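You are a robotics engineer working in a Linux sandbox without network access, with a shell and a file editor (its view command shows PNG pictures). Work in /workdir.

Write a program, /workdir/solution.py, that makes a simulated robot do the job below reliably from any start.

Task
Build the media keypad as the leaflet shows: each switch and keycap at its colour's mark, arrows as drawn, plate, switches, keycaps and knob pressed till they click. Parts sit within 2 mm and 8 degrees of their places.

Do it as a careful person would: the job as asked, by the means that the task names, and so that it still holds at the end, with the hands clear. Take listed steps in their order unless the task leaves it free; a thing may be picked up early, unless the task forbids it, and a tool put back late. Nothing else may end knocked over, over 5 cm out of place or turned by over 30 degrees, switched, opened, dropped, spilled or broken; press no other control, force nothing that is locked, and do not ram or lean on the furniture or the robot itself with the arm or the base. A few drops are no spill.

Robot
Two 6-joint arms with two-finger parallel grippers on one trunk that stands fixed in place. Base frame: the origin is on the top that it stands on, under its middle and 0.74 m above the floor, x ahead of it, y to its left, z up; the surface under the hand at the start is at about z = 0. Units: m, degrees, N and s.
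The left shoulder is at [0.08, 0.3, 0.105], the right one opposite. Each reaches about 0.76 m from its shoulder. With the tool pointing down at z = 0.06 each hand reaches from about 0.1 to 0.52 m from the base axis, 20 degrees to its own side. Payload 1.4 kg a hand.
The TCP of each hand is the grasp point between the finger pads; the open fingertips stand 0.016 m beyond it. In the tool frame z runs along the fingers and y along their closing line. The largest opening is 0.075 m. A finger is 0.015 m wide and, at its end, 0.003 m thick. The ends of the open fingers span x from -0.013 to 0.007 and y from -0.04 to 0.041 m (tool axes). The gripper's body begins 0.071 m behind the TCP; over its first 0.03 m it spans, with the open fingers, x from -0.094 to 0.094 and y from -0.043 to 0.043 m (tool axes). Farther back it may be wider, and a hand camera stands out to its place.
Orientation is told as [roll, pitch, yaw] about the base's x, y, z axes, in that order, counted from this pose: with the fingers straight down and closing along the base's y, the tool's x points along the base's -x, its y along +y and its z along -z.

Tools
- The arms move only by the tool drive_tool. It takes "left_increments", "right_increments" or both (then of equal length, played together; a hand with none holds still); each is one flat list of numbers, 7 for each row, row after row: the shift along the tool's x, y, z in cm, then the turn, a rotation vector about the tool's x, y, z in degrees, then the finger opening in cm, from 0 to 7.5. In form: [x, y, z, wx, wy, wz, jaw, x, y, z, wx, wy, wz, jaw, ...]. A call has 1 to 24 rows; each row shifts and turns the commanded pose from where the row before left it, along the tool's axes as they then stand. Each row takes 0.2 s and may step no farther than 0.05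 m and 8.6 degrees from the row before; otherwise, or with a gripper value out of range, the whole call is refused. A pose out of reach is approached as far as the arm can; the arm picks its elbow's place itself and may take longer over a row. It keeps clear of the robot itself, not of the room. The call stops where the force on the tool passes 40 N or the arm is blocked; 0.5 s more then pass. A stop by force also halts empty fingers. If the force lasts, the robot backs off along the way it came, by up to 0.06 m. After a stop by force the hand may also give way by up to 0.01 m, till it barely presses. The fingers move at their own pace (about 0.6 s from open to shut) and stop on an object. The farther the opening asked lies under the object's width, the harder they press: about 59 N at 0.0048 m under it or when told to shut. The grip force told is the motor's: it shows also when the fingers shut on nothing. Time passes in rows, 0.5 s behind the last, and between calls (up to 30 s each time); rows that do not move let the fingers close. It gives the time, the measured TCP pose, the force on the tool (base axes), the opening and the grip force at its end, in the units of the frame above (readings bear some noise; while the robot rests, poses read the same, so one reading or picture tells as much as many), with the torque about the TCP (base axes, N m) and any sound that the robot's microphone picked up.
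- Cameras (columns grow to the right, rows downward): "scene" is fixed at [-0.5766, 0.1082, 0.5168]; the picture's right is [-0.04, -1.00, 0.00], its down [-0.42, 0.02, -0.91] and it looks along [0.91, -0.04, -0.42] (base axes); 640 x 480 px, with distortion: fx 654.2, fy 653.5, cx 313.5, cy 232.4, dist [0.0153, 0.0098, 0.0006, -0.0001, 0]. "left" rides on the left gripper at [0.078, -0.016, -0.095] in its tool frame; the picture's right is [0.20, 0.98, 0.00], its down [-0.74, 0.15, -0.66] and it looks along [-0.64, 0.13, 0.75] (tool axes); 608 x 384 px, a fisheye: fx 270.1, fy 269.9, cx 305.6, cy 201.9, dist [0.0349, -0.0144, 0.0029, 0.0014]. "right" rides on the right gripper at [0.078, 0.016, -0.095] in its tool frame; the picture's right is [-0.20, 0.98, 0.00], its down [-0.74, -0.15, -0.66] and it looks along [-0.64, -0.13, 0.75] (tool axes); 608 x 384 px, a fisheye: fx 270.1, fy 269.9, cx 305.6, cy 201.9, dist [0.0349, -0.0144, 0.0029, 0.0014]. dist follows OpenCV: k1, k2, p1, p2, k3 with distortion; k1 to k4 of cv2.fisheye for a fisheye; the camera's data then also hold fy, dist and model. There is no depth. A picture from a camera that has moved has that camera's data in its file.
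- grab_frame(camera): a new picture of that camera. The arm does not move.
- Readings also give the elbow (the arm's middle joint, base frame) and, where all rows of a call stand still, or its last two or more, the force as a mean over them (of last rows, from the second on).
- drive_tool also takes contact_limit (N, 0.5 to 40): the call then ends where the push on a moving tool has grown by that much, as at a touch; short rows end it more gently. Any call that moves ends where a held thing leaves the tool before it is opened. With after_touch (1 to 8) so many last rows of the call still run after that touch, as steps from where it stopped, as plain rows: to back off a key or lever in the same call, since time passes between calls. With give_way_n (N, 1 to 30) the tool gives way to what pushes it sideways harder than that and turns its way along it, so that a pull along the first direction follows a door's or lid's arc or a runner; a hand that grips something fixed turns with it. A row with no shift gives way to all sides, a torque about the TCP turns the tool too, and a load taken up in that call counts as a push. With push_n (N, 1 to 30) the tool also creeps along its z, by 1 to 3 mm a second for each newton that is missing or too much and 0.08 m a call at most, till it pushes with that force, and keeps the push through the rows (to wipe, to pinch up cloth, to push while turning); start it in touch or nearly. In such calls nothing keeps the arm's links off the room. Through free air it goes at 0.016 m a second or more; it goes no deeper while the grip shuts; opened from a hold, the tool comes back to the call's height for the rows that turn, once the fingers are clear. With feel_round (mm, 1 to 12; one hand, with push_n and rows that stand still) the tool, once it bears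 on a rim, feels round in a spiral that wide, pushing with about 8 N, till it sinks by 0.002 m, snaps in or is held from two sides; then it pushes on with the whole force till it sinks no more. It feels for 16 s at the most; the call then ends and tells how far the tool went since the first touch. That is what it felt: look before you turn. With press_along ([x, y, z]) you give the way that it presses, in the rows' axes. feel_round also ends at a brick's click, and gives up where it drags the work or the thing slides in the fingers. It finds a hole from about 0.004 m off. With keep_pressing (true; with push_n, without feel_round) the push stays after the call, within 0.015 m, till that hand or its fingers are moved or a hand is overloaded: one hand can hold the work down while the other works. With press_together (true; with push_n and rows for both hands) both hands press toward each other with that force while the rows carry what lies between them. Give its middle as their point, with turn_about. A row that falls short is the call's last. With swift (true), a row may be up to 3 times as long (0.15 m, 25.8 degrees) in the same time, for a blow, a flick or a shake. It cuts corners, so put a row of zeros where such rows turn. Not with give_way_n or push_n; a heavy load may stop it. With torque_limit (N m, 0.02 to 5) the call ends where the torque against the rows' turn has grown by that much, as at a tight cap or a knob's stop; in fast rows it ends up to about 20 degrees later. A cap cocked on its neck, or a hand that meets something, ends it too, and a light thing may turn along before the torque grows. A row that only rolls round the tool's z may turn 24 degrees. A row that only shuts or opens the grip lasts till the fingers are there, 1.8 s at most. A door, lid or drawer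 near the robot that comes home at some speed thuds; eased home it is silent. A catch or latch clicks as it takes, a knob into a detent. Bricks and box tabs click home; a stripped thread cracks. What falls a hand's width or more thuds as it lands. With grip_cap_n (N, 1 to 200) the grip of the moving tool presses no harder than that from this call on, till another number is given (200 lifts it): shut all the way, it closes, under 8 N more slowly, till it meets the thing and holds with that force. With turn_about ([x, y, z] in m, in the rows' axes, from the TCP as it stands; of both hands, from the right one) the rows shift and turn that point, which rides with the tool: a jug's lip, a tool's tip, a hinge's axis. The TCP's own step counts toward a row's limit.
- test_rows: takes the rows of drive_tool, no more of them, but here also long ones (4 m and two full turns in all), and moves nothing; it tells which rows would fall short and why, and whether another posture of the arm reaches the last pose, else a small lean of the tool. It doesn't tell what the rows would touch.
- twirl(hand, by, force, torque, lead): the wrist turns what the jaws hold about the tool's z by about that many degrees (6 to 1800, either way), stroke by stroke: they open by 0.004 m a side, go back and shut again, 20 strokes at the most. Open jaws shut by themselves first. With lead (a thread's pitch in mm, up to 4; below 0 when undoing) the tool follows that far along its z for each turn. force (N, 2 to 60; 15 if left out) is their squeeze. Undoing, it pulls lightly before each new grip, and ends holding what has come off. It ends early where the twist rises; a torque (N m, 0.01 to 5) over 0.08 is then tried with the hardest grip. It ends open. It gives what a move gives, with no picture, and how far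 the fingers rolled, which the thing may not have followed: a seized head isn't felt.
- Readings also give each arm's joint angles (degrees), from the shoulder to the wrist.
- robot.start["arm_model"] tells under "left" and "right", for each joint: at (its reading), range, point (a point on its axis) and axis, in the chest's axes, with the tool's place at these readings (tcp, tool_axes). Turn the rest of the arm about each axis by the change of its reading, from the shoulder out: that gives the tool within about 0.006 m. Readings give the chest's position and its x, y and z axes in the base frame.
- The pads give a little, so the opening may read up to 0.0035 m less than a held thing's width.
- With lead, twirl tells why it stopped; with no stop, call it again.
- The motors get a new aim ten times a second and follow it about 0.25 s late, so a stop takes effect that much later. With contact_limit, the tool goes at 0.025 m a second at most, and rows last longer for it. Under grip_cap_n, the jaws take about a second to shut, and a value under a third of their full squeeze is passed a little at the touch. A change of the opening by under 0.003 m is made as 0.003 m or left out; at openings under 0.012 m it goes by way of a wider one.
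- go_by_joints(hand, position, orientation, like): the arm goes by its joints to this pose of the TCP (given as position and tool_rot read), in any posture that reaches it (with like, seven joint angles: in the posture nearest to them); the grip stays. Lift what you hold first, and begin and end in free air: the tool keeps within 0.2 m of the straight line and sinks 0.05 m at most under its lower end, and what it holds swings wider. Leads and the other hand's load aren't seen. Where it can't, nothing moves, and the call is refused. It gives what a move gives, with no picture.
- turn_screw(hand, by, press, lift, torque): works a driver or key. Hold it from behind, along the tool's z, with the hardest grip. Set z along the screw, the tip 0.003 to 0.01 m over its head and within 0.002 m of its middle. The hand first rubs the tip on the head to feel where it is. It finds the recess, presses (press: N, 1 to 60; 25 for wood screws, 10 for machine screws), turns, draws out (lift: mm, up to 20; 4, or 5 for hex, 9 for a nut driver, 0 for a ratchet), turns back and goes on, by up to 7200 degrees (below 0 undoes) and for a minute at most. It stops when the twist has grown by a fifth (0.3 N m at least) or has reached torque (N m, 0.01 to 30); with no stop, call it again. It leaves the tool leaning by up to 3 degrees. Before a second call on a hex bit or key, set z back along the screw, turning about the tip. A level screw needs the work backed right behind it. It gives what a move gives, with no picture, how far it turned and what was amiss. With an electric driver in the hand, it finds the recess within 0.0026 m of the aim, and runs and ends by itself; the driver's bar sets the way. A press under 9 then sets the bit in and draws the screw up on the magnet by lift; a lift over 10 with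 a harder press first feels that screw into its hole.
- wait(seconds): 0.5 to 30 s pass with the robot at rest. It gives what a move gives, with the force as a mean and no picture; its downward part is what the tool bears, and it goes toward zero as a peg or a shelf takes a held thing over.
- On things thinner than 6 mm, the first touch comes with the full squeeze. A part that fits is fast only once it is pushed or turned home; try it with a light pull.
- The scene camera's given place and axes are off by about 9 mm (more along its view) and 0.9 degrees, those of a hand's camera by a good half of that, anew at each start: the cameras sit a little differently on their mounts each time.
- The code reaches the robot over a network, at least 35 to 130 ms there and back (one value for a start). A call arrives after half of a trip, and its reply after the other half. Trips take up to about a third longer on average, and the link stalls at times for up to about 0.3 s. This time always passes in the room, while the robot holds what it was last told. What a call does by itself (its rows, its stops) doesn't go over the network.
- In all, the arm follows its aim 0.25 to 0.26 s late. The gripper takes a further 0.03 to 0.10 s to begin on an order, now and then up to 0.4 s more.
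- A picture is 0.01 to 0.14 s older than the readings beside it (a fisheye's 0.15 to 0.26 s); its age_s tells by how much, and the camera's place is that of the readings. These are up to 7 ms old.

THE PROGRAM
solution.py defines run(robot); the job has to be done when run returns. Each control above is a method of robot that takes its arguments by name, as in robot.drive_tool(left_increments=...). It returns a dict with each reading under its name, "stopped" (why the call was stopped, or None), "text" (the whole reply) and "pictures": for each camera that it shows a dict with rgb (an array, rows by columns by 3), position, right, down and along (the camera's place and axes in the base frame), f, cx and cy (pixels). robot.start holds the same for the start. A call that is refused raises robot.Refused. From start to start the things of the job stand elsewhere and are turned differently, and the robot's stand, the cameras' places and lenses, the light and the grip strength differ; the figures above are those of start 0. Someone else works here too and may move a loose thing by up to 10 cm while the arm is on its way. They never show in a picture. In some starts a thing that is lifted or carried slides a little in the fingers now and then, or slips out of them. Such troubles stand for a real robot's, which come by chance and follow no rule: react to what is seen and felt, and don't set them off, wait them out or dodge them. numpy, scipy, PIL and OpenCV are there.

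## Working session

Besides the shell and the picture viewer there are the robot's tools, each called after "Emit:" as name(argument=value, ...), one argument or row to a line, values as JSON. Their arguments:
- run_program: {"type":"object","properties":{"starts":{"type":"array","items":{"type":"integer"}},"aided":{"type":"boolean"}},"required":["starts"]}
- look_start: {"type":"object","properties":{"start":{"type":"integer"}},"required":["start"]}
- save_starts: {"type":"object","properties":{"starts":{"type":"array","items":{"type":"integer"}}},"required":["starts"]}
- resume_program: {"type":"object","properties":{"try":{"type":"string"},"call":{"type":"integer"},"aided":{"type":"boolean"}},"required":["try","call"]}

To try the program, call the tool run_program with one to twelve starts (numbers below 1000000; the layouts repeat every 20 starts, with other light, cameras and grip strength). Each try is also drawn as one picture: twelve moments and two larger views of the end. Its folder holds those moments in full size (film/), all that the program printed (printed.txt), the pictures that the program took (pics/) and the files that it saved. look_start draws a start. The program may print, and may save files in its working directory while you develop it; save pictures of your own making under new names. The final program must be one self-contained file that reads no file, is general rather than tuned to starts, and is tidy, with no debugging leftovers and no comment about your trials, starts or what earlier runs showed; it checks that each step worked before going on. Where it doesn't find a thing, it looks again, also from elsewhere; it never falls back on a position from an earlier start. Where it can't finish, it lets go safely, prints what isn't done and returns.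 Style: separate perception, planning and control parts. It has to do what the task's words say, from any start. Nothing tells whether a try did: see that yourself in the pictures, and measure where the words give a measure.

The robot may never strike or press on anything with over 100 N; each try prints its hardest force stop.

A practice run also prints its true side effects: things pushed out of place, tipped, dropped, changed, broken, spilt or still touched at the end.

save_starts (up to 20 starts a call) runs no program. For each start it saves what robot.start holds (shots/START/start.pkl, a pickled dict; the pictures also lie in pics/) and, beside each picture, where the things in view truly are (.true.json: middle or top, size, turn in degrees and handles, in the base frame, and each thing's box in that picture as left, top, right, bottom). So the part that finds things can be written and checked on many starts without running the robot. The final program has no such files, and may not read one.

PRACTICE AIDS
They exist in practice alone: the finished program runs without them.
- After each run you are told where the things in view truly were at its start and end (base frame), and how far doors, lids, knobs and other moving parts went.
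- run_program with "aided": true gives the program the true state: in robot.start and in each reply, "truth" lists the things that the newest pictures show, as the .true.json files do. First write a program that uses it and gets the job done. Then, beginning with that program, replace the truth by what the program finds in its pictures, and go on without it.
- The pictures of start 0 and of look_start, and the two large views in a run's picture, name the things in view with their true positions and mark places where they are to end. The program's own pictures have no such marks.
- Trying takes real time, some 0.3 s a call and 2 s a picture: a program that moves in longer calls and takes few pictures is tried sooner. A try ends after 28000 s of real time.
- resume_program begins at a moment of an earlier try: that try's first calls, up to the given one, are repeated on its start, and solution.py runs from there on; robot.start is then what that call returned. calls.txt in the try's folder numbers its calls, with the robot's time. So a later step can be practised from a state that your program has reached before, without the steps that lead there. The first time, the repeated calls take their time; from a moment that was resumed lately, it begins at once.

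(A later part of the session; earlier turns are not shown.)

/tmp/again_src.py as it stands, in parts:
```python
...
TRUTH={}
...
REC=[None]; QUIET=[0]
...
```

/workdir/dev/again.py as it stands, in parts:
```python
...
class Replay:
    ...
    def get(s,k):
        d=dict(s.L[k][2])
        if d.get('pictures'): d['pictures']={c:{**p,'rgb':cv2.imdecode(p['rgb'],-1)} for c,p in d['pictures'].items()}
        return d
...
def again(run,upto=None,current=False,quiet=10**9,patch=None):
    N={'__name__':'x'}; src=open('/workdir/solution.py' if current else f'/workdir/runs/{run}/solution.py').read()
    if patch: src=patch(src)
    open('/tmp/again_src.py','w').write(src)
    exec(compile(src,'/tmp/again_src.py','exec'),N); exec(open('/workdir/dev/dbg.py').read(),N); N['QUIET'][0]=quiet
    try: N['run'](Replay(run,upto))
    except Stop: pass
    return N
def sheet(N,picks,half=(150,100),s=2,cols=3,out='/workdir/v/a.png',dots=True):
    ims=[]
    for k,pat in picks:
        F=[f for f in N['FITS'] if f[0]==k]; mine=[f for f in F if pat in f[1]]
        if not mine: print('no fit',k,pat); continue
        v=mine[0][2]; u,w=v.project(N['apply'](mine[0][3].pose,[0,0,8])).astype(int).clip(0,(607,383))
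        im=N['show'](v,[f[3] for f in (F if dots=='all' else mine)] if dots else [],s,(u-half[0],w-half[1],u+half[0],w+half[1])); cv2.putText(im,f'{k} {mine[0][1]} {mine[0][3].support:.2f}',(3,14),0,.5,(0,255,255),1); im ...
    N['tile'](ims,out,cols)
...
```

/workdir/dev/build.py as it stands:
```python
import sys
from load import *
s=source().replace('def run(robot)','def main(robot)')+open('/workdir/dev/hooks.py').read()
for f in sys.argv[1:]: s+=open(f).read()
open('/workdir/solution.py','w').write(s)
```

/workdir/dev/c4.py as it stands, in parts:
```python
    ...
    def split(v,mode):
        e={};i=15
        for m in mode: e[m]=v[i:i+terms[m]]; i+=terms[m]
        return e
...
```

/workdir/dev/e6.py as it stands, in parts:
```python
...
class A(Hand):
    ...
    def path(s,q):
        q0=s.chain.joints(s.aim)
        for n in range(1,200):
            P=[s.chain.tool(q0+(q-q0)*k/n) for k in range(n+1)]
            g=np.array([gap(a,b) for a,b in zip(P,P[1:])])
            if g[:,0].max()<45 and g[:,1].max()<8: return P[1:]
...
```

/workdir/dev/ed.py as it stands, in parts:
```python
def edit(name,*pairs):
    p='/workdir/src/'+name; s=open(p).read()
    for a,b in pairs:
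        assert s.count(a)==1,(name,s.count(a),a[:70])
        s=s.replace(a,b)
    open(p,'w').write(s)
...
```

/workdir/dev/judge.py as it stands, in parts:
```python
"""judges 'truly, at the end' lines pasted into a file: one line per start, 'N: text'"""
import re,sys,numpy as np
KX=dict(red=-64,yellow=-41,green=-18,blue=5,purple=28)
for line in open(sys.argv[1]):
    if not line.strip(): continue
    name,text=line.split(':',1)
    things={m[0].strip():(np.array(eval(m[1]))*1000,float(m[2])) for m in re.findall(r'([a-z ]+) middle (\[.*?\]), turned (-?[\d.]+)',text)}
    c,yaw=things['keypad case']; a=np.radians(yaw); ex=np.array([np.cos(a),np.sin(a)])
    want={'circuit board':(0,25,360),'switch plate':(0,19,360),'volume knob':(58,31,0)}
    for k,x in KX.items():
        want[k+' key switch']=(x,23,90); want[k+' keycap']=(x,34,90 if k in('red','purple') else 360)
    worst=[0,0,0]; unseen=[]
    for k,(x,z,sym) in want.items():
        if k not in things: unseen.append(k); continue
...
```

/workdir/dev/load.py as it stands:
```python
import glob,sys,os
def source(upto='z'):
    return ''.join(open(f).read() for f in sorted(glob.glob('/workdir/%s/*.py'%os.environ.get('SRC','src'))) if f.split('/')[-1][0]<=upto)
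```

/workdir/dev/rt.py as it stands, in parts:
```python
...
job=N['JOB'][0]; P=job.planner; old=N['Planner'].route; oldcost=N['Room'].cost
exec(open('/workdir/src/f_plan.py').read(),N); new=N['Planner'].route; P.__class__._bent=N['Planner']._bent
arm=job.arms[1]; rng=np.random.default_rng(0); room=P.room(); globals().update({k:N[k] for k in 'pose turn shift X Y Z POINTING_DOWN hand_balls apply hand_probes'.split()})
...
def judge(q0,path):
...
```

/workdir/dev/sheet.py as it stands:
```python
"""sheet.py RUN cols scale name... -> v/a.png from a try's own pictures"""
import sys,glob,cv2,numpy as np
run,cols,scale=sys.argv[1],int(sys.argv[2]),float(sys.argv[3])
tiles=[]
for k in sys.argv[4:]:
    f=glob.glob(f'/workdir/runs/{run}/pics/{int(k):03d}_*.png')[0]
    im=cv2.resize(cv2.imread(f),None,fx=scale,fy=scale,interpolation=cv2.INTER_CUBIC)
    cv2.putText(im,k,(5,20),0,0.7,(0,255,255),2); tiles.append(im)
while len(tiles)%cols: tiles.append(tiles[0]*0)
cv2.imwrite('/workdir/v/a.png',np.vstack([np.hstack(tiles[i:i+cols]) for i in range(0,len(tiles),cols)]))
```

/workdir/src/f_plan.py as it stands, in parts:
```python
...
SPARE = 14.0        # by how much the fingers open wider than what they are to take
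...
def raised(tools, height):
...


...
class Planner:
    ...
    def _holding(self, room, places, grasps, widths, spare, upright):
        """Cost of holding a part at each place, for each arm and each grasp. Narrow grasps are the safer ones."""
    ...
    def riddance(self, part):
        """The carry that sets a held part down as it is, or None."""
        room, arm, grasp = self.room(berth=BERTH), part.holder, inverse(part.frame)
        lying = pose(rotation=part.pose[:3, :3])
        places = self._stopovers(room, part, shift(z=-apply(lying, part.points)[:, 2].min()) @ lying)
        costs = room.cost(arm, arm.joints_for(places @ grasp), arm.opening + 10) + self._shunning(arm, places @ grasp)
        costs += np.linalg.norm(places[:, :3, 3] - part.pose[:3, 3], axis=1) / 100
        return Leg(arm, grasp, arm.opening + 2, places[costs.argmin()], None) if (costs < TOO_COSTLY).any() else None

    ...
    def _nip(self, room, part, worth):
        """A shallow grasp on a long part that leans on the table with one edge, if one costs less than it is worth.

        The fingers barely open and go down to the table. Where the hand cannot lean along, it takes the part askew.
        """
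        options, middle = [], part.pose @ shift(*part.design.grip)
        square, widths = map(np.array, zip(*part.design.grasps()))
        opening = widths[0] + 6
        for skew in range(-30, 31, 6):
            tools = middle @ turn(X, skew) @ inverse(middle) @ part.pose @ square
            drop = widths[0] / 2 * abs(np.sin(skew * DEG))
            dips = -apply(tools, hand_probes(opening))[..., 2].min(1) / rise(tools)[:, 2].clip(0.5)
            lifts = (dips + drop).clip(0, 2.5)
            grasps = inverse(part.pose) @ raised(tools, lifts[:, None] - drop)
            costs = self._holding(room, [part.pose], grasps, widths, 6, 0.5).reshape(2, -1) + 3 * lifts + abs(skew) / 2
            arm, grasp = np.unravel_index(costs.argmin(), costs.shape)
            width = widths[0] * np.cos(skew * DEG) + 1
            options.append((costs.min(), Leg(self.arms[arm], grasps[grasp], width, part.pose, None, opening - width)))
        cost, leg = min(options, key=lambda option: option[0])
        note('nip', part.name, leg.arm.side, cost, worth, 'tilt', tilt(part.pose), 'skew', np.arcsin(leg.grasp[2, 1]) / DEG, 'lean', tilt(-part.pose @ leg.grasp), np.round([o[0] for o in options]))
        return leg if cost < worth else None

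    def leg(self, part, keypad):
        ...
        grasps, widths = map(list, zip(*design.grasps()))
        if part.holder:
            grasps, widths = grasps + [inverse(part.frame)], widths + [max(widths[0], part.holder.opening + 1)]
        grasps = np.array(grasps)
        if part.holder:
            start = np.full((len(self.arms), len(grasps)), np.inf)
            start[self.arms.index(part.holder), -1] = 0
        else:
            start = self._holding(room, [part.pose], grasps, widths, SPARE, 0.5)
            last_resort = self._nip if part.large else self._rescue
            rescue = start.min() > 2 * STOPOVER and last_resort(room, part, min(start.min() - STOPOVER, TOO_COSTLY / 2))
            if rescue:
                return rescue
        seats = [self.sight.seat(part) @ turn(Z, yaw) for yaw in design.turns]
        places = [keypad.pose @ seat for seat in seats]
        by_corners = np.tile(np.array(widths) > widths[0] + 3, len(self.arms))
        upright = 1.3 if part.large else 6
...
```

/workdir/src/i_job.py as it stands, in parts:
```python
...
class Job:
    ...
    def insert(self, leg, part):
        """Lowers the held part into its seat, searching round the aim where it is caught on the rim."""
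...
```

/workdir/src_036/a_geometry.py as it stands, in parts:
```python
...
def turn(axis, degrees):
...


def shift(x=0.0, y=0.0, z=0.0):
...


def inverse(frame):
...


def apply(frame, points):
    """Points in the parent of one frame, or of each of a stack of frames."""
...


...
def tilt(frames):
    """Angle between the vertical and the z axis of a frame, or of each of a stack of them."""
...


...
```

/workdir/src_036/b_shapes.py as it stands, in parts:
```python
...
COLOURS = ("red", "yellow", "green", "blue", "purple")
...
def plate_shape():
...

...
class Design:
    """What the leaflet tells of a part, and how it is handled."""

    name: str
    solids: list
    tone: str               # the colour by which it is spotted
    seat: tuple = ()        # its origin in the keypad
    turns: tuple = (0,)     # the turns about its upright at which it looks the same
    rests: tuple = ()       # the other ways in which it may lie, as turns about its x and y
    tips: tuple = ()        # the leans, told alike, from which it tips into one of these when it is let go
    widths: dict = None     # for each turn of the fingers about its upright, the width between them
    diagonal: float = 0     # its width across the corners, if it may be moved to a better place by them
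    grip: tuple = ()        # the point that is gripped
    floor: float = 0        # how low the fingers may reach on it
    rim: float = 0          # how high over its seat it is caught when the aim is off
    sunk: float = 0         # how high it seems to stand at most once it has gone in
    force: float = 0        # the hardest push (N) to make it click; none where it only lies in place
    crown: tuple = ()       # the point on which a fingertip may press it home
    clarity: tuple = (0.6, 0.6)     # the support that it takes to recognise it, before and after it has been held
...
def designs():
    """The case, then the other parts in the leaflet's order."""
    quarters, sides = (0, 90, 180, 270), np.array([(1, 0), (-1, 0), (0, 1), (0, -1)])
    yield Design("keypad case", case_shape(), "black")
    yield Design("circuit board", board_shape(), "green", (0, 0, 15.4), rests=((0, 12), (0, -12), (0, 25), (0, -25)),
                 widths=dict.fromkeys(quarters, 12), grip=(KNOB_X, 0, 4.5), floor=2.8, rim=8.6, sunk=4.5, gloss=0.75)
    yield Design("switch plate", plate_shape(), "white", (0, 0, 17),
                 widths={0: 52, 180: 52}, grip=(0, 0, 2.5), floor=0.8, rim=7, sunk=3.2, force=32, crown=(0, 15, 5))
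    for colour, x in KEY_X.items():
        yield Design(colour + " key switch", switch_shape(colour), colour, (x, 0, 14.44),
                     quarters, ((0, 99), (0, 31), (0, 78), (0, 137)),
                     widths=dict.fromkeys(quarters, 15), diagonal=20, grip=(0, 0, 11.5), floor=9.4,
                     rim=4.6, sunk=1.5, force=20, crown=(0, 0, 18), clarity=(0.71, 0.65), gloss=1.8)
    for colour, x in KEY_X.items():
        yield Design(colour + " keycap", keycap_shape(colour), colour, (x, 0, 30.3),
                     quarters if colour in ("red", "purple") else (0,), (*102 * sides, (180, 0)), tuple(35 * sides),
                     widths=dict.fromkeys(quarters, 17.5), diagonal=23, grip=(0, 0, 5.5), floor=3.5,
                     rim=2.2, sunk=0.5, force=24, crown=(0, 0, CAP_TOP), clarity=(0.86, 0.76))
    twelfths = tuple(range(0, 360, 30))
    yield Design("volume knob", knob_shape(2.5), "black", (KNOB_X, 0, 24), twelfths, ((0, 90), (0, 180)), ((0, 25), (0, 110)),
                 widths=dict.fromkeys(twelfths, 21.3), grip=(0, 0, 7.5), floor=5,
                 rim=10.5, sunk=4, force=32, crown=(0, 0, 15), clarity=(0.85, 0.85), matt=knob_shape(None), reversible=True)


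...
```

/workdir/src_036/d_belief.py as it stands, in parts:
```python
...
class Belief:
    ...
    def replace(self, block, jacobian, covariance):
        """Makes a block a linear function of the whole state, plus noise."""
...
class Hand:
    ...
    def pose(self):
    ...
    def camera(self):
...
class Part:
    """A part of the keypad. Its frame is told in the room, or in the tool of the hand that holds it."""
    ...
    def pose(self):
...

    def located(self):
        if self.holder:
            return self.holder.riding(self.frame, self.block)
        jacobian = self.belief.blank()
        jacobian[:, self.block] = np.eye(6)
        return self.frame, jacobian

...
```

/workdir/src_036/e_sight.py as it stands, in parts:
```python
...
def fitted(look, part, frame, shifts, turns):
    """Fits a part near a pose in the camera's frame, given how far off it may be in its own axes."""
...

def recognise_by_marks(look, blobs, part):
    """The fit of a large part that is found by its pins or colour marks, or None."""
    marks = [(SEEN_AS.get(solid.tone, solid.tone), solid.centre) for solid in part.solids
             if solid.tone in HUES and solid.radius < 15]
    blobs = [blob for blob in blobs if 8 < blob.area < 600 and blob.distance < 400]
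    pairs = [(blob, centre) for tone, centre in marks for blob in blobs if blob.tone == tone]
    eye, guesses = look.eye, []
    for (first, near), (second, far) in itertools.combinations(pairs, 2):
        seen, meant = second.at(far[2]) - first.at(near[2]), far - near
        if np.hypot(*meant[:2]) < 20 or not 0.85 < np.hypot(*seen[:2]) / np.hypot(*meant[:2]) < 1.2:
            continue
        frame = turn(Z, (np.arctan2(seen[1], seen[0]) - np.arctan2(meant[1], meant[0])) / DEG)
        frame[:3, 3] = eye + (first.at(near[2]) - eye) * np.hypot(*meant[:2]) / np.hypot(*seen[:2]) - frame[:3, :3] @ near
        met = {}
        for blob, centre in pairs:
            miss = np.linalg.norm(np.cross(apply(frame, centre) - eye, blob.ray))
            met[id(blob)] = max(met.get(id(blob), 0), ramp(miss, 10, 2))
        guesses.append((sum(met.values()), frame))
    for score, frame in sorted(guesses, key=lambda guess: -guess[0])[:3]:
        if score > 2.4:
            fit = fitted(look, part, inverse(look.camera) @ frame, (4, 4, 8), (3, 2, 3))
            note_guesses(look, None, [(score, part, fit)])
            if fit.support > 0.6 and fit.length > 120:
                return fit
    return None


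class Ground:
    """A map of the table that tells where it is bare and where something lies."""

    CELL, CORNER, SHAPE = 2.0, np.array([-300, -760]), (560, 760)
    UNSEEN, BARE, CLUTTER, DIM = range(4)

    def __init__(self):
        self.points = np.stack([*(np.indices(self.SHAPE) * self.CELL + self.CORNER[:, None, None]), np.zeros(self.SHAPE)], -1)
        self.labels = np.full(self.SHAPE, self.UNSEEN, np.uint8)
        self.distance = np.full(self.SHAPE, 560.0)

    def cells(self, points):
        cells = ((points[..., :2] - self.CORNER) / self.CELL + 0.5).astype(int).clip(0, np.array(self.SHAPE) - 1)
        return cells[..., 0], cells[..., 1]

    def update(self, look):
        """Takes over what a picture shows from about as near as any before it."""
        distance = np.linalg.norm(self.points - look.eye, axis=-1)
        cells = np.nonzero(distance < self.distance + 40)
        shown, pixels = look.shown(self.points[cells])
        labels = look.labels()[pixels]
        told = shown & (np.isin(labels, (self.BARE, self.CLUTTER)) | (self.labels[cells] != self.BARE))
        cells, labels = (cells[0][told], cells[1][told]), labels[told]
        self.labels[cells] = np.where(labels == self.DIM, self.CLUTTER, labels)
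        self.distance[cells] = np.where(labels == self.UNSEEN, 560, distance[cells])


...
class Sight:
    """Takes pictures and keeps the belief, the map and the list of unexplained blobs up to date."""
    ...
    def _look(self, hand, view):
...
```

Emit:
run_program(
  starts=[176,180,187,194,182,191],
  aided=true,
)

```text
start 176: the program ran to its end; ended at 273 s after 202 calls; force stops 0; side effects: none; picture: runs/041_start176/film.png
truly, at the start (base frame, m): keypad case middle [0.256, 0.178, 0.012], turned 106.0 degrees; circuit board middle [0.381, 0.41, 0.018], turned 128.0 degrees; switch plate middle [0.526, 0.168, 0.016], turned -136.0 degrees; red key switch middle [0.226, -0.147, 0.009], turned 54.0 degrees; yellow key switch middle [0.289, -0.061, 0.009], turned -129.0 degrees; green key switch middle [0.044, -0.133, 0.009], turned 36.0 degrees; blue key switch middle [0.186, -0.026, 0.014], turned -135.0 degrees; purple key switch middle [0.26, -0.104, 0.009], turned 175.0 degrees; red keycap middle [0.142, 0.077, 0.006], turned 166.0 degrees; yellow keycap middle [0.07, -0.083, 0.006], turned -111.0 degrees; green keycap middle [0.18, 0.049, 0.006], turned 156.0 degrees; blue keycap middle [-0.05, -0.068, 0.006], turned -9.0 degrees; purple keycap middle [0.123, 0.126, 0.006], turned 65.0 degrees; volume knob middle [0.354, 0.039, 0.008], turned -118.0 degrees; board rest middle [0.33, 0.351, 0.007], turned -154.0 degrees; computer mouse middle [0.272, -0.421, 0.019], turned -120.0 degrees
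truly, at the end (base frame, m): keypad case middle [0.256, 0.178, 0.012], turned 106.0 degrees; circuit board middle [0.256, 0.178, 0.025], turned 106.0 degrees; switch plate middle [0.256, 0.178, 0.019], turned 106.0 degrees; red key switch middle [0.226, -0.147, 0.009], turned 54.0 degrees; yellow key switch middle [0.289, -0.061, 0.009], turned -129.0 degrees; green key switch middle [0.044, -0.133, 0.009], turned 36.0 degrees; blue key switch middle [0.186, -0.026, 0.014], turned -135.0 degrees; purple key switch middle [0.26, -0.104, 0.009], turned 175.0 degrees; red keycap middle [0.142, 0.077, 0.006], turned 166.0 degrees; yellow keycap middle [0.07, -0.083, 0.006], turned -111.0 degrees; green keycap middle [0.18, 0.049, 0.006], turned 156.0 degrees; blue keycap middle [-0.05, -0.068, 0.006], turned -9.0 degrees; purple keycap middle [0.123, 0.126, 0.006], turned 65.0 degrees; volume knob middle [0.354, 0.039, 0.008], turned -118.0 degrees; computer mouse middle [0.272, -0.421, 0.019], turned -120.0 degrees; board rest middle [0.33, 0.351, 0.007], turned -154.0 degrees
The keypad is built.
cpu 24 calls 203

start 180: the program ran to its end; ended at 487 s after 377 calls; force stops 0; side effects: none; picture: runs/041_start180/film.png
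truly, at the start (base frame, m): keypad case middle [0.371, 0.094, 0.012], turned -58.0 degrees; circuit board middle [0.298, 0.303, 0.01], turned -109.0 degrees; switch plate middle [0.521, 0.183, 0.016], turned -116.0 degrees; red key switch middle [0.372, -0.048, 0.009], turned 75.0 degrees; yellow key switch middle [0.336, 0.007, 0.009], turned -16.0 degrees; green key switch middle [0.2, -0.087, 0.009], turned -148.0 degrees; blue key switch middle [0.293, -0.009, 0.009], turned -56.0 degrees; purple key switch middle [0.156, 0.024, 0.009], turned 88.0 degrees; red keycap middle [0.139, 0.121, 0.006], turned -179.0 degrees; yellow keycap middle [0.035, 0.092, 0.006], turned -155.0 degrees; green keycap middle [0.213, 0.157, 0.006], turned -26.0 degrees; blue keycap middle [0.171, -0.167, 0.006], turned 175.0 degrees; purple keycap middle [0.202, 0.06, 0.006], turned -126.0 degrees; volume knob middle [0.278, 0.076, 0.008], turned -132.0 degrees; board rest middle [0.473, 0.297, 0.007], turned -153.0 degrees; computer mouse middle [0.272, -0.421, 0.019], turned -120.0 degrees
truly, at the end (base frame, m): keypad case middle [0.371, 0.094, 0.012], turned -58.0 degrees; circuit board middle [0.372, 0.093, 0.025], turned -58.0 degrees; switch plate middle [0.371, 0.094, 0.019], turned -58.0 degrees; red key switch middle [0.372, -0.048, 0.009], turned 75.0 degrees; yellow key switch middle [0.336, 0.007, 0.009], turned -16.0 degrees; green key switch middle [0.2, -0.087, 0.009], turned -148.0 degrees; blue key switch middle [0.293, -0.009, 0.009], turned -56.0 degrees; purple key switch middle [0.156, 0.024, 0.009], turned 88.0 degrees; red keycap middle [0.139, 0.121, 0.006], turned -179.0 degrees; yellow keycap middle [0.035, 0.092, 0.006], turned -155.0 degrees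; green keycap middle [0.213, 0.157, 0.006], turned -26.0 degrees; blue keycap middle [0.171, -0.167, 0.006], turned 175.0 degrees; purple keycap middle [0.202, 0.06, 0.006], turned -126.0 degrees; volume knob middle [0.278, 0.076, 0.008], turned -132.0 degrees; computer mouse middle [0.272, -0.421, 0.019], turned -120.0 degrees; switch holder middle [0.162, -0.05, 0.004], turned -135.0 degrees
The keypad is built.
cpu 39 calls 378

start 187: the program ran to its end; ended at 261 s after 193 calls; force stops 0; side effects: none; picture: runs/041_start187/film.png
truly, at the start (base frame, m): keypad case middle [0.413, -0.042, 0.012], turned 115.0 degrees; circuit board middle [0.167, 0.445, 0.01], turned -43.0 degrees; switch plate middle [0.371, 0.341, 0.016], turned -69.0 degrees; red key switch middle [0.381, 0.08, 0.009], turned 136.0 degrees; yellow key switch middle [0.378, 0.146, 0.009], turned -20.0 degrees; green key switch middle [0.228, 0.052, 0.009], turned 36.0 degrees; blue key switch middle [0.163, 0.118, 0.009], turned -136.0 degrees; purple key switch middle [0.26, 0.087, 0.009], turned -84.0 degrees; red keycap middle [0.182, 0.052, 0.006], turned -46.0 degrees; yellow keycap middle [0.19, -0.025, 0.006], turned -96.0 degrees; green keycap middle [0.277, 0.302, 0.006], turned -49.0 degrees; blue keycap middle [0.232, -0.025, 0.006], turned -80.0 degrees; purple keycap middle [0.091, 0.105, 0.006], turned -76.0 degrees; volume knob middle [0.296, 0.164, 0.008], turned -44.0 degrees; plate rest middle [0.371, 0.341, 0.007], turned -69.0 degrees; leaflet middle [0.6, 0.315, 0.133], turned -84.0 degrees
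truly, at the end (base frame, m): keypad case middle [0.413, -0.042, 0.012], turned 115.0 degrees; circuit board middle [0.414, -0.043, 0.025], turned 115.0 degrees; switch plate middle [0.413, -0.042, 0.019], turned 115.0 degrees; red key switch middle [0.381, 0.08, 0.009], turned 136.0 degrees; yellow key switch middle [0.378, 0.146, 0.009], turned -20.0 degrees; green key switch middle [0.228, 0.052, 0.009], turned 36.0 degrees; blue key switch middle [0.163, 0.118, 0.009], turned -136.0 degrees; purple key switch middle [0.26, 0.087, 0.009], turned -84.0 degrees; red keycap middle [0.182, 0.052, 0.006], turned -46.0 degrees; yellow keycap middle [0.19, -0.025, 0.006], turned -96.0 degrees; green keycap middle [0.277, 0.302, 0.006], turned -49.0 degrees; blue keycap middle [0.232, -0.025, 0.006], turned -80.0 degrees; purple keycap middle [0.091, 0.105, 0.006], turned -76.0 degrees; volume knob middle [0.296, 0.164, 0.008], turned -44.0 degrees; plate rest middle [0.372, 0.341, 0.007], turned -69.0 degrees; board rest middle [0.226, 0.533, 0.007], turned -76.0 degrees
The keypad is built.
cpu 24 calls 194

start 194: the program ran to its end; ended at 309 s after 210 calls; force stops 0; side effects: none; picture: runs/041_start194/film.png
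truly, at the start (base frame, m): keypad case middle [0.254, 0.052, 0.012], turned -174.0 degrees; circuit board middle [0.251, 0.199, 0.02], turned 88.0 degrees; switch plate middle [0.308, 0.268, 0.016], turned -79.0 degrees; red key switch middle [0.356, -0.239, 0.014], turned -98.0 degrees; yellow key switch middle [0.371, -0.138, 0.014], turned -98.0 degrees; green key switch middle [0.179, -0.302, 0.009], turned 79.0 degrees; blue key switch middle [0.182, -0.032, 0.009], turned 18.0 degrees; purple key switch middle [0.361, -0.205, 0.014], turned -98.0 degrees; red keycap middle [0.249, -0.129, 0.006], turned -17.0 degrees; yellow keycap middle [0.163, -0.184, 0.006], turned -105.0 degrees; green keycap middle [0.305, -0.157, 0.006], turned 15.0 degrees; blue keycap middle [0.365, -0.357, 0.006], turned 163.0 degrees; purple keycap middle [0.244, -0.196, 0.006], turned -128.0 degrees; volume knob middle [0.247, -0.028, 0.008], turned 63.0 degrees; plate rest middle [0.308, 0.268, 0.007], turned -79.0 degrees; switch holder middle [0.361, -0.205, 0.004], turned -98.0 degrees
truly, at the end (base frame, m): keypad case middle [0.254, 0.052, 0.012], turned -174.0 degrees; circuit board middle [0.253, 0.052, 0.025], turned -174.0 degrees; switch plate middle [0.254, 0.052, 0.019], turned -174.0 degrees; red key switch middle [0.356, -0.239, 0.014], turned -98.0 degrees; yellow key switch middle [0.371, -0.138, 0.014], turned -98.0 degrees; green key switch middle [0.179, -0.302, 0.009], turned 79.0 degrees; blue key switch middle [0.182, -0.032, 0.009], turned 18.0 degrees; purple key switch middle [0.361, -0.205, 0.014], turned -98.0 degrees; red keycap middle [0.249, -0.129, 0.006], turned -17.0 degrees; yellow keycap middle [0.163, -0.184, 0.006], turned -105.0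 degrees; green keycap middle [0.305, -0.157, 0.006], turned 15.0 degrees; blue keycap middle [0.365, -0.357, 0.006], turned 163.0 degrees; purple keycap middle [0.244, -0.196, 0.006], turned -128.0 degrees; volume knob middle [0.247, -0.028, 0.008], turned 63.0 degrees; board rest middle [0.219, 0.251, 0.007], turned -80.0 degrees; plate rest middle [0.308, 0.268, 0.007], turned -79.0 degrees
The keypad is built.
cpu 37 calls 211

start 182: the program ran to its end; ended at 605 s after 457 calls; force stops 0; side effects: none; picture: runs/041_start182/film.png
truly, at the start (base frame, m): keypad case middle [0.318, 0.135, 0.012], turned -65.0 degrees; circuit board middle [0.336, 0.31, 0.012], turned 143.0 degrees; switch plate middle [0.504, 0.28, 0.016], turned -135.0 degrees; red key switch middle [0.22, -0.182, 0.009], turned -47.0 degrees; yellow key switch middle [0.19, 0.129, 0.009], turned 38.0 degrees; green key switch middle [0.104, -0.149, 0.009], turned -38.0 degrees; blue key switch middle [0.137, 0.055, 0.009], turned 112.0 degrees; purple key switch middle [0.306, 0.026, 0.009], turned 98.0 degrees; red keycap middle [0.156, 0.193, 0.006], turned 26.0 degrees; yellow keycap middle [0.168, 0.022, 0.006], turned -165.0 degrees; green keycap middle [0.127, 0.258, 0.006], turned 11.0 degrees; blue keycap middle [0.015, -0.137, 0.006], turned -109.0 degrees; purple keycap middle [0.067, -0.031, 0.006], turned -131.0 degrees; volume knob middle [0.268, -0.078, 0.008], turned -50.0 degrees; board rest middle [0.428, 0.339, 0.007], turned -105.0 degrees; plate rest middle [0.504, 0.28, 0.007], turned -135.0 degrees
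truly, at the end (base frame, m): keypad case middle [0.318, 0.135, 0.012], turned -65.0 degrees; circuit board middle [0.318, 0.135, 0.025], turned -65.0 degrees; switch plate middle [0.318, 0.135, 0.019], turned -65.0 degrees; red key switch middle [0.22, -0.182, 0.009], turned -47.0 degrees; yellow key switch middle [0.19, 0.129, 0.009], turned 38.0 degrees; green key switch middle [0.104, -0.149, 0.009], turned -38.0 degrees; blue key switch middle [0.137, 0.055, 0.009], turned 112.0 degrees; purple key switch middle [0.306, 0.026, 0.009], turned 98.0 degrees; red keycap middle [0.156, 0.193, 0.006], turned 26.0 degrees; yellow keycap middle [0.168, 0.022, 0.006], turned -165.0 degrees; green keycap middle [0.127, 0.258, 0.006], turned 11.0 degrees; blue keycap middle [0.015, -0.137, 0.006], turned -109.0 degrees; purple keycap middle [0.067, -0.031, 0.006], turned -131.0 degrees; volume knob middle [0.268, -0.078, 0.008], turned -50.0 degrees; computer mouse middle [0.272, -0.421, 0.019], turned -120.0 degrees; board rest middle [0.428, 0.339, 0.007], turned -105.0 degrees
The keypad is built.
cpu 53 calls 458

start 191: the program ran to its end; ended at 326 s after 241 calls; force stops 0; side effects: none; picture: runs/041_start191/film.png
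truly, at the start (base frame, m): keypad case middle [0.386, 0.095, 0.012], turned -29.0 degrees; circuit board middle [0.281, 0.299, 0.01], turned -20.0 degrees; switch plate middle [0.581, 0.253, 0.016], turned -156.0 degrees; red key switch middle [0.223, -0.037, 0.009], turned 144.0 degrees; yellow key switch middle [0.262, 0.178, 0.009], turned -21.0 degrees; green key switch middle [0.192, -0.135, 0.009], turned 23.0 degrees; blue key switch middle [0.205, -0.002, 0.014], turned -137.0 degrees; purple key switch middle [0.181, -0.025, 0.014], turned -137.0 degrees; red keycap middle [0.17, 0.101, 0.006], turned 134.0 degrees; yellow keycap middle [0.12, 0.109, 0.006], turned -149.0 degrees; green keycap middle [0.17, 0.253, 0.006], turned -34.0 degrees; blue keycap middle [0.229, -0.104, 0.006], turned -83.0 degrees; purple keycap middle [0.059, 0.149, 0.006], turned -113.0 degrees; volume knob middle [0.441, -0.02, 0.008], turned 131.0 degrees; board rest middle [0.452, 0.339, 0.007], turned -135.0 degrees; computer mouse middle [0.307, -0.386, 0.019], turned -120.0 degrees
truly, at the end (base frame, m): keypad case middle [0.386, 0.095, 0.012], turned -29.0 degrees; circuit board middle [0.387, 0.095, 0.025], turned -30.0 degrees; switch plate middle [0.386, 0.095, 0.019], turned -29.0 degrees; red key switch middle [0.223, -0.037, 0.009], turned 144.0 degrees; yellow key switch middle [0.262, 0.178, 0.009], turned -21.0 degrees; green key switch middle [0.192, -0.135, 0.009], turned 23.0 degrees; blue key switch middle [0.205, -0.002, 0.014], turned -137.0 degrees; purple key switch middle [0.181, -0.025, 0.014], turned -137.0 degrees; red keycap middle [0.17, 0.101, 0.006], turned 134.0 degrees; yellow keycap middle [0.12, 0.109, 0.006], turned -149.0 degrees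; green keycap middle [0.17, 0.253, 0.006], turned -34.0 degrees; blue keycap middle [0.229, -0.104, 0.006], turned -83.0 degrees; purple keycap middle [0.059, 0.149, 0.006], turned -113.0 degrees; volume knob middle [0.441, -0.02, 0.008], turned 131.0 degrees; computer mouse middle [0.307, -0.386, 0.019], turned -120.0 degrees; board rest middle [0.452, 0.339, 0.007], turned -135.0 degrees
The keypad is built.
cpu 36 calls 242
```

```bash
cd /workdir; cp dev/solution_036.py solution.py; cp -r src src_041
for s in 176 180 187 194 182 191; do echo "== $s"; sed -n '/DROPPED/,$p' runs/041_start$s/notes.txt | grep -E "AFTER|nip|GRIP|HITCH|TEXT|REFUSED|STOPOVER" | grep -v "heard: snap" | head -16 | sed -E 's/switch plate/pl/; s/ \[ *(inf|[0-9]+\.) +(inf|[0-9]+\.).*$//' | cut -c1-130; done
```

```text
== 176
[118 167] AFTER 28.11
[118 167] nip pl left 18.0 75.0 tilt 28.11 skew 18.0 lean 31.52
[138 190] GRIP pl 49.6 [0.32 0.1  2.16]
[171 232] GRIP pl 51.2 [ 0.34 -0.79  0.98]
== 180
[119 160] AFTER 24.57
[119 160] nip pl left 1.34 32.54 tilt 24.57 skew 0.0 lean 24.57
[138 182] HITCH the hand does not get down to the pl
[138 182] nip pl left 1.33 37.77 tilt 24.46 skew -0.0 lean 24.46
[158 206] HITCH the hand does not get down to the pl
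[158 206] nip pl left 3.13 26.38 tilt 24.5 skew 0.0 lean 37.54
[178 232] HITCH the hand does not get down to the pl
[178 232] nip pl left 3.19 69.74 tilt 24.23 skew -0.0 lean 37.83
[198 257] HITCH the hand does not get down to the pl
[198 257] nip pl left 8.47 75.0 tilt 24.4 skew 0.0 lean 24.4
[218 281] HITCH the hand does not get down to the pl
[218 281] nip pl left 8.92 75.0 tilt 24.48 skew -0.0 lean 24.48
[239 307] GRIP pl 50.8 [0.36 0.57 2.44]
[242 310] leg pl left cost 26.52 0.0 tilt 0.53 to
[264 344] TEXT None left hand out of reach, approached as far as the arm can: row 1 (row 1: the arm would meet the robot's body; s
[265 344] HITCH the left arm was stopped on its way
== 187
[117 165] AFTER 20.96
[149 207] GRIP pl 51.0 [-1.54 -0.74  0.72]
== 194
[132 195] AFTER 24.47
[154 236] nip pl left 7.63 75.0 tilt 24.19 skew 0.0 lean 27.66
[174 261] GRIP pl 50.6 [-0.35  0.56  0.65]
== 182
[132 177] AFTER 25.25
[218 325] leg pl left cost 19.42 1.42 tilt 0.0 to
[238 352] HITCH the hand does not get down to the pl
[238 352] leg pl left cost 23.25 3.25 tilt 30.0 to
[257 374] HITCH the hand does not get down to the pl
[257 374] leg pl left cost 26.43 8.42 tilt 0.0 to
[276 394] HITCH the hand does not get down to the pl
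[276 394] leg pl left cost 30.25 10.25 tilt 30.0 to
[295 415] HITCH the hand does not get down to the pl
[295 415] leg pl left cost 37.42 19.42 tilt 0.0 to
[314 435] HITCH the hand does not get down to the pl
[314 435] leg pl left cost 41.25 21.25 tilt 30.0 to
[333 456] HITCH the hand does not get down to the pl
[333 456] leg pl left cost 52.42 34.42 tilt 0.0 to
[352 477] HITCH the hand does not get down to the pl
[352 477] nip pl left 9.6 18.25 tilt 25.27 skew 18.0 lean 16.4
== 191
[130 181] AFTER 20.73
[130 181] leg pl left cost 52.68 11.42 tilt 45.0 to
[149 203] GRIP pl 50.8 [ 0.28 -0.    1.04]
[152 205] leg pl left cost 41.44 0.0 tilt 45.93 to
[163 220] nip pl left 1.74 30.4 tilt 7.0 skew 0.0 lean 7.0
[167 226] leg pl left cost 18.77 0.0 tilt 0.0 to [300.  -10.    0.1] STOPOVER
[180 241] GRIP pl 51.2 [-0.44 -0.01  0.14]
[183 244] leg pl left cost 18.99 0.0 tilt 0.32 to [300.  -10.    0.1] STOPOVER
[208 283] GRIP pl 51.2 [-0.1   0.51  0.49]
```

```bash
cd /workdir; awk -F'[][ ]' '$2>=132 && $2<=219' runs/041_start182/notes.txt | grep -E "viewpoint|guess None|FOUND switch plate|fit switch plate|LEAFLET" | cut -c1-150 | head -30; sed -n '/^class Sight/,$p' src/e_sight.py | sed -n '/def survey/,/def confirm/p' | head -90
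```

```text
[132 177]    fit switch plate len 1075 sup 0.96 like 0.00 m 25.2 
[132 177] viewpoint [153.14 187.94  10.  ] left 0.97
[136 182] viewpoint [172.93  23.49  10.  ] left 0.43
[140 188] viewpoint [ 215.72 -175.72   10.  ] left 2.1
[145 200] viewpoint [ 109.62 -152.7    10.  ] left 1.87
[149 205] viewpoint [ 73.69 -15.34  10.  ] left 0.47
[153 211] viewpoint [  22.02 -116.26   10.  ] left 1.57
[157 218] viewpoint [121.04 257.32  10.  ] left 1.06
[161 224] viewpoint [493.63 296.24  10.  ] left 1.49
[166 234]    guess None plate 5.00 s0.53 y-134 t8;
[166 234]    guess None plate 5.00 s0.53 y-134 t3;
[166 234]    guess None plate 5.00 s0.55 y-135 t7;
[166 234] viewpoint [ 225.33 -183.34   10.  ] left 2.1
[200 295] LEAFLET (array([513.,  31.]), -37, 'centre', array([590., -27.])) 99.79 | true [578. -22. 133.] yaw -127 tilt 0
[205 305]    guess None plate 5.00 s0.98 y-134 t25;
[205 305] FOUND switch plate [493.  298.1  15.5] yaw -134 tilt 25 | true [492. 297.  14.] yaw -134 tilt 25
[209 310]    fit switch plate len 938 sup 0.98 like 0.00 m 12.0 
[218 325] LEAFLET (array([515.,  33.]), -38, 'centre', array([592., -25.])) 113.55 | true [578. -22. 133.] yaw -127 tilt 0
    def survey(self, hand, view, wanted=()):
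        """Makes the most of a picture. A wanted part that should show and does not is forgotten."""
        for part in sorted(self.known(), key=lambda part: (not part.holder, not part.large, part not in wanted)):
            if self.follow(hand, view, part) is False and part in wanted:
                part.forget()
        look = self._look(hand, view)
        for part in self.parts[:3]:
            if part.frame is None and part not in self.mounted and self._find_large(hand, look, part):
                look = self._look(hand, view)
        self.ground.update(look)
        self.sightings = [blob for blob in self.sightings if blob.eye is look.eye or not look.covers(blob.at(10), NEAR)]
        blobs = self._small_blobs(look)
        found = [blob for blob in blobs if blob.distance < NEAR and self._find_small(hand, look, blob)]
        if found:
            self.ground.update(self._look(hand, view))
        self.sightings += [blob for blob in blobs if all(blob is not other for other in found)]
        return look

    def overlook(self, hand, view):
        """The same for a wide view with empty fingers, which also serves to place the camera and the leaflet."""
        self.fit_fingers(hand, view)
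        look, joints = self.survey(hand, view), hand.joints
        self.leaflet.gather(view, look.outside_robot & ~look.taken, lambda: (hand.tools_at(joints) @ hand.seat, hand.doubt()))

    def _find_large(self, hand, look, part):
        blobs = [blob for blob in look.blobs(part.design.tone) if blob.area > 1200]
        self.sightings += blobs
        if part.design.tone in COLOURS:
            results = (recognise(look, blob, [part]) for blob in blobs if blob.area > 3500 and blob.distance < 380)
            fit = next((result[1] for result in results if result), None)
        else:
            fit = recognise_by_marks(look, [blob for colour in COLOURS for blob in look.blobs(colour)], part)
        if fit:
            self._register(hand, part, fit)
        return bool(fit)

    @staticmethod
    def _small_blobs(look):
        return [blob for tone in (*COLOURS, "black") for blob in look.blobs(tone)
                if (150 if tone == "black" else 45) < blob.area < 900]

    def _alike(self, tone):
        """The small parts of a tone that still lie about."""
        return [part for part in self.parts[3:] if part.design.tone == tone and part not in self.mounted and not part.holder]

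    def _find_small(self, hand, look, blob):
        alike = self._alike(blob.tone)
        part, fit = (alike and recognise(look, blob, alike)) or (None, None)
        if part:
            self._register(hand, part, fit)
        return bool(part)

    def confirm(self, hand, view, part):
```

```bash
cd /workdir/dev; cat again.py | head -60
```

```text
"""replays a recorded run offline: again(run, upto, current=False, quiet=0) -> namespace"""
import pickle,sys,os,cv2,numpy as np
class Stop(BaseException): pass
class Replay:
    offline=True
    class Refused(Exception): pass
    def __init__(s,run,upto=None):
        s.L=pickle.load(open(f'/workdir/runs/{run}/rec.pkl','rb')); s.k=0; s.upto=upto or len(s.L)-1; s.start=s.get(0)
    def get(s,k):
        d=dict(s.L[k][2])
        if d.get('pictures'): d['pictures']={c:{**p,'rgb':cv2.imdecode(p['rgb'],-1)} for c,p in d['pictures'].items()}
        return d
    def __getattr__(s,name):
        def call(**kw):
            s.k+=1
            if s.k>s.upto: raise Stop()
            if s.L[s.k][0]!=name: print('DIVERGED at',s.k,name,s.L[s.k][0]); raise Stop()
            if 'refused' in s.L[s.k][2]: raise s.Refused(s.L[s.k][2]['refused'])
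            return s.get(s.k)
        return call
def again(run,upto=None,current=False,quiet=10**9,patch=None):
    N={'__name__':'x'}; src=open('/workdir/solution.py' if current else f'/workdir/runs/{run}/solution.py').read()
    if patch: src=patch(src)
    open('/tmp/again_src.py','w').write(src)
    exec(compile(src,'/tmp/again_src.py','exec'),N); exec(open('/workdir/dev/dbg.py').read(),N); N['QUIET'][0]=quiet
    try: N['run'](Replay(run,upto))
    except Stop: pass
    return N
def sheet(N,picks,half=(150,100),s=2,cols=3,out='/workdir/v/a.png',dots=True):
    ims=[]
    for k,pat in picks:
        F=[f for f in N['FITS'] if f[0]==k]; mine=[f for f in F if pat in f[1]]
        if not mine: print('no fit',k,pat); continue
        v=mine[0][2]; u,w=v.project(N['apply'](mine[0][3].pose,[0,0,8])).astype(int).clip(0,(607,383))
        im=N['show'](v,[f[3] for f in (F if dots=='all' else mine)] if dots else [],s,(u-half[0],w-half[1],u+half[0],w+half[1])); cv2.putText(im,f'{k} {mine[0][1]} {mine[0][3].support:.2f}',(3,14),0,.5,(0,255,255),1); ims.append(im)
    N['tile'](ims,out,cols)
if __name__=='__main__':
    picks=eval(sys.argv[2]); N=again(sys.argv[1],max(k for k,_ in picks)); sheet(N,picks,**eval('dict(%s)'%(sys.argv[3] if len(sys.argv)>3 else '')))
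```

```bash
cd /workdir/dev; python - <<'EOF'
from ed import *
edit('b_shapes.py',
('''    tips: tuple = ()        #''','''    rolls: tuple = (0,)     # the turns about its length at which it is looked for by its marks
    tips: tuple = ()        #'''),
('''    yield Design("switch plate", plate_shape(), "white", (0, 0, 17),
''','''    yield Design("switch plate", plate_shape(), "white", (0, 0, 17), rolls=(0, -24, 24),
'''))
edit('e_sight.py',
('''            fit = fitted(look, part, inverse(look.camera) @ frame, (4, 4, 8), (3, 2, 3))
''','''            fits = {roll: fitted(look, part, inverse(look.camera) @ frame @ middle @ turn(X, roll) @ inverse(middle),
                                 (4, 4, 8), (3, 2, 3)) for roll in part.design.rolls}
            fit = fits[max(fits, key=lambda roll: fits[roll].support - abs(roll) / 400)]
'''),
('''    eye, guesses = look.eye, []
    for (first, near)''','''    eye, middle, guesses = look.eye, pose(np.mean([centre for _, centre in marks], axis=0)), []
    for (first, near)'''))
edit('d_belief.py',
('''    def located(self):
''','''    def grounded(self):
        """Its pose for planning. A long part that leans is taken to stand on the table with its lowest point."""
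        leaning = self.large and tilt(self.pose) > 8
        return shift(z=-leaning * apply(self.pose, self.points)[:, 2].min()) @ self.pose if leaning else self.pose

    def located(self):
'''),('shift(z=-leaning * apply','shift(z=-apply'))
edit('f_plan.py',
('''        options, middle = [], part.pose @ shift(*part.design.grip)
''','''        options, lying, middle = [], part.grounded(), shift(*part.design.grip)
'''),
('tools = middle @ turn(X, skew) @ inverse(middle) @ part.pose @ square','tools = lying @ middle @ turn(X, skew) @ inverse(middle) @ square'),
('grasps = inverse(part.pose) @ raised(tools, lifts[:, None] - drop)','grasps = inverse(lying) @ raised(tools, lifts[:, None] - drop)'),
('self._holding(room, [part.pose], grasps, widths, 6, 0.5)','self._holding(room, [lying], grasps, widths, 6, 0.5)'),
('start = self._holding(room, [part.pose], grasps, widths, SPARE, 0.5)','start = self._holding(room, [part.grounded()], grasps, widths, SPARE, 0.5)'))
EOF
grep -n 'Design("' ../src/b_shapes.py | cut -c1-140; grep -n -A1 'Design(colour' ../src/b_shapes.py | cut -c1-150
cat > rolls.py <<'EOF'
"""compares the old and the new recognition of the plate on all pictures of recorded runs in which it lies about"""
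import sys,re,io,contextlib
from again import *
from load import source
new=source(); new=new[new.index('def recognise_by_marks'):new.index('class Ground')].replace('recognise_by_marks','by_marks_new').replace('part.design.rolls','(0,-24,24)')
extra=new+'''
ROWS=[]
_survey=Sight.survey
def survey(self,hand,view,wanted=()):
    look=_survey(self,hand,view,wanted); part=self.parts[2]; t=TRUTH.get('switch plate')
    if not part.holder and part not in self.mounted and t and part.frame is not None and not any(p.holder for p in self.parts):
        keep=part.frame; part.frame=None; bare=self._look(hand,view); part.frame=keep
    elif part.frame is None and t: bare=look
    else: return look
    blobs=[b for c in COLOURS for b in bare.blobs(c)]
    res=[f(bare,blobs,part) for f in (recognise_by_marks,by_marks_new)]
    if any(res): ROWS.append((len(REC[0].log)-1,t.get('tilt',0),*[(round(float(tilt(bare.camera@r.pose))),round(float(r.support),2)) if r else None for r in res]))
    return look
Sight.survey=survey
'''
for run in sys.argv[1:]:
    upto=None if run[:3] in('040','041') else 150
    with contextlib.redirect_stdout(io.StringIO()) as o: N=again(run,upto,patch=lambda s:s+extra)
    rows=N['ROWS']; bad=lambda r,k: r[k] is None or abs(r[k][0]-r[1])>5
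    print(run,'DIV' if 'DIVERGED' in o.getvalue() else '',len(rows),'old wrong',sum(bad(r,2) for r in rows),'new wrong',[r for r in rows if bad(r,3)],flush=True)
EOF
export OMP_NUM_THREADS=1; (timeout 500 python rolls.py 041_start182 041_start194 041_start191 041_start176 040_start175 040_start185 > /tmp/r1.txt 2>&1 &) ; timeout 500 python rolls.py 028_start160 028_start162 028_start163 028_start164 028_start165 028_start166 028_start167 028_start168 028_start170 028_start173 > /tmp/r2.txt 2>&1; sleep 45; cat /tmp/r1.txt /tmp/r2.txt | cut -c1-300
```

```text
155:    yield Design("keypad case", case_shape(), "black")
156:    yield Design("circuit board", board_shape(), "green", (0, 0, 15.4), rests=((0, 12), (0, -12), (0, 25), (0, -25)),
158:    yield Design("switch plate", plate_shape(), "white", (0, 0, 17), rolls=(0, -24, 24),
171:    yield Design("volume knob", knob_shape(2.5), "black", (KNOB_X, 0, 24), twelfths, ((0, 90), (0, 180)), ((0, 25), (0, 110)),
161:        yield Design(colour + " key switch", switch_shape(colour), colour, (x, 0, 14.44),
162-                     quarters, ((0, 99), (0, 31), (0, 78), (0, 137)),
--
166:        yield Design(colour + " keycap", keycap_shape(colour), colour, (x, 0, 30.3),
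167-                     quarters if colour in ("red", "purple") else (0,), (*102 * sides, (180, 0)), tuple(35 * sides),
041_start182  21 old wrong 1 new wrong []
041_start194  10 old wrong 0 new wrong []
041_start191  9 old wrong 0 new wrong []
041_start176  6 old wrong 0 new wrong []
028_start160  3 old wrong 0 new wrong []
028_start162  5 old wrong 0 new wrong []
028_start163  3 old wrong 0 new wrong []
028_start164  2 old wrong 0 new wrong []
028_start165  7 old wrong 0 new wrong []
028_start166  3 old wrong 0 new wrong []bash: 16982 Killed                     timeout 500 python rolls.py 028_start160 028_start162 028_start163 028_start164 028_start165 028_start166 028_start167 028_start168 028_start170 028_start173 > /tmp/r2.txt 2>&1
```

```bash
cd /workdir/dev; pkill -f rolls.py; python - <<'EOF'
from ed import *
line='''    rolls: tuple = (0,)     # the turns about its length at which it is looked for by its marks
'''
edit('b_shapes.py',(line,''),('''    widths: dict = None ''',line+'''    widths: dict = None '''))
EOF
sed -n 112,134p ../src/b_shapes.py | cut -c1-120
ls ../runs/039_start219/pics | grep -v json | sed 's/_right.png/r/; s/_left.png/l/' | tr '\n' ' '
```

```text
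    """What the leaflet tells of a part, and how it is handled."""

    name: str
    solids: list
    tone: str               # the colour by which it is spotted
    seat: tuple = ()        # its origin in the keypad
    turns: tuple = (0,)     # the turns about its upright at which it looks the same
    rests: tuple = ()       # the other ways in which it may lie, as turns about its x and y
    tips: tuple = ()        # the leans, told alike, from which it tips into one of these when it is let go
    rolls: tuple = (0,)     # the turns about its length at which it is looked for by its marks
    widths: dict = None     # for each turn of the fingers about its upright, the width between them
    diagonal: float = 0     # its width across the corners, if it may be moved to a better place by them
    grip: tuple = ()        # the point that is gripped
    floor: float = 0        # how low the fingers may reach on it
    rim: float = 0          # how high over its seat it is caught when the aim is off
    sunk: float = 0         # how high it seems to stand at most once it has gone in
    force: float = 0        # the hardest push (N) to make it click; none where it only lies in place
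    crown: tuple = ()       # the point on which a fingertip may press it home
    clarity: tuple = (0.6, 0.6)     # the support that it takes to recognise it, before and after it has been held
    gloss: float = 0.35     # how much worse its colours may match where its outline does so well
    matt: list = None       # its shape for a fit in the hand, without the edges that fade as they mirror the plate
    reversible: bool = False    # whether it looks the same upside down

000l 000r 000_scene.png 014l 020l 025l 030r 036r 041r 047l 054l 061r 066r 072r 075r 079r 093r 098r 102r 106r 109r 117r 122r 128r 132r 135r 142r 146r 151r 154r 158r 175r 180r 186r 189r 192r 199r 203r 208r 211r 214r 229r 234r 238r 244r 247r 250r 255r 260r 263r 266r 280r 292r 295r 298r 313r 320r 323r 326r 340r 352r 359r 364r 368r 371r 379r 384r 387r 391r 403r 408r 412r 415r 427r 431r 434r 438r 444r 451r 458r 473r 479r 486r 495r 508r 518r 524r 529r 532r 535r 541r 545r 553r 558r 561r 564r 568r 572r 575r 579r 595r 601r 604r 607r 615r 620r 623r 626r 635r 641r 644r 647r 653r 657r 660r 663r 674r 680r 683r 686r 695r 699r 702r 705r 716r 722r 725r 728r 740r 744r 747r 750r 763r 768r 771r 774r 779r 783r 786r 789r 800r 806r 809r 812r 817r 821r 824r 827r 837r 842r 845r 848r 859r 863r 866r 869r 880r 885r 888r 891r 901r 905r 908r 911r 921r 940r 
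```

```bash
cd /workdir; python dev/sheet.py 039_start219 4 0.53 255 260 266 280 292 298 313 320 326 340 352 359
```

```text
(no output)
```

View /workdir/v/a.png

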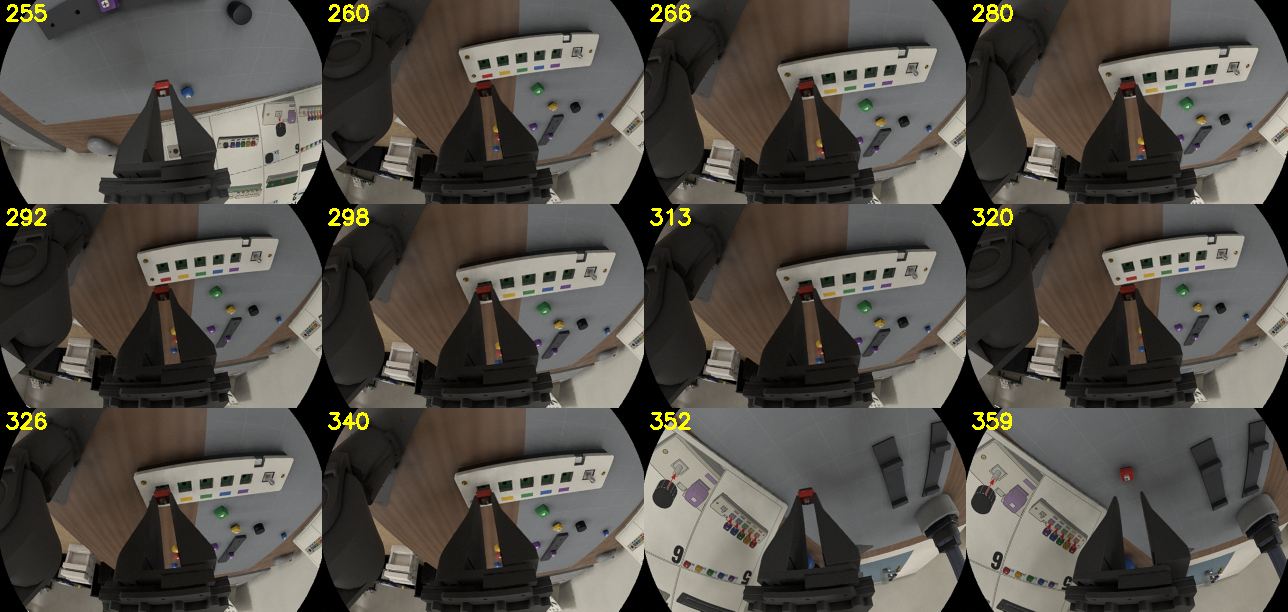

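```bash
cd /workdir/dev; python build.py test_roll.py && python - <<'EOF'
import sys; sys.path.insert(0,'/workdir'); import solution as S
for d in S.designs():
    if 'red' in d.name or not d.name.split()[0] in S.COLOURS: print(d.name,len(d.rests),len(d.tips),d.rolls)
EOF
```

```text
keypad case 0 0 (0,)
circuit board 4 0 (0,)
switch plate 0 0 (0, -24, 24)
red key switch 4 0 (0,)
red keycap 5 4 (0,)
volume knob 2 2 (0,)
```

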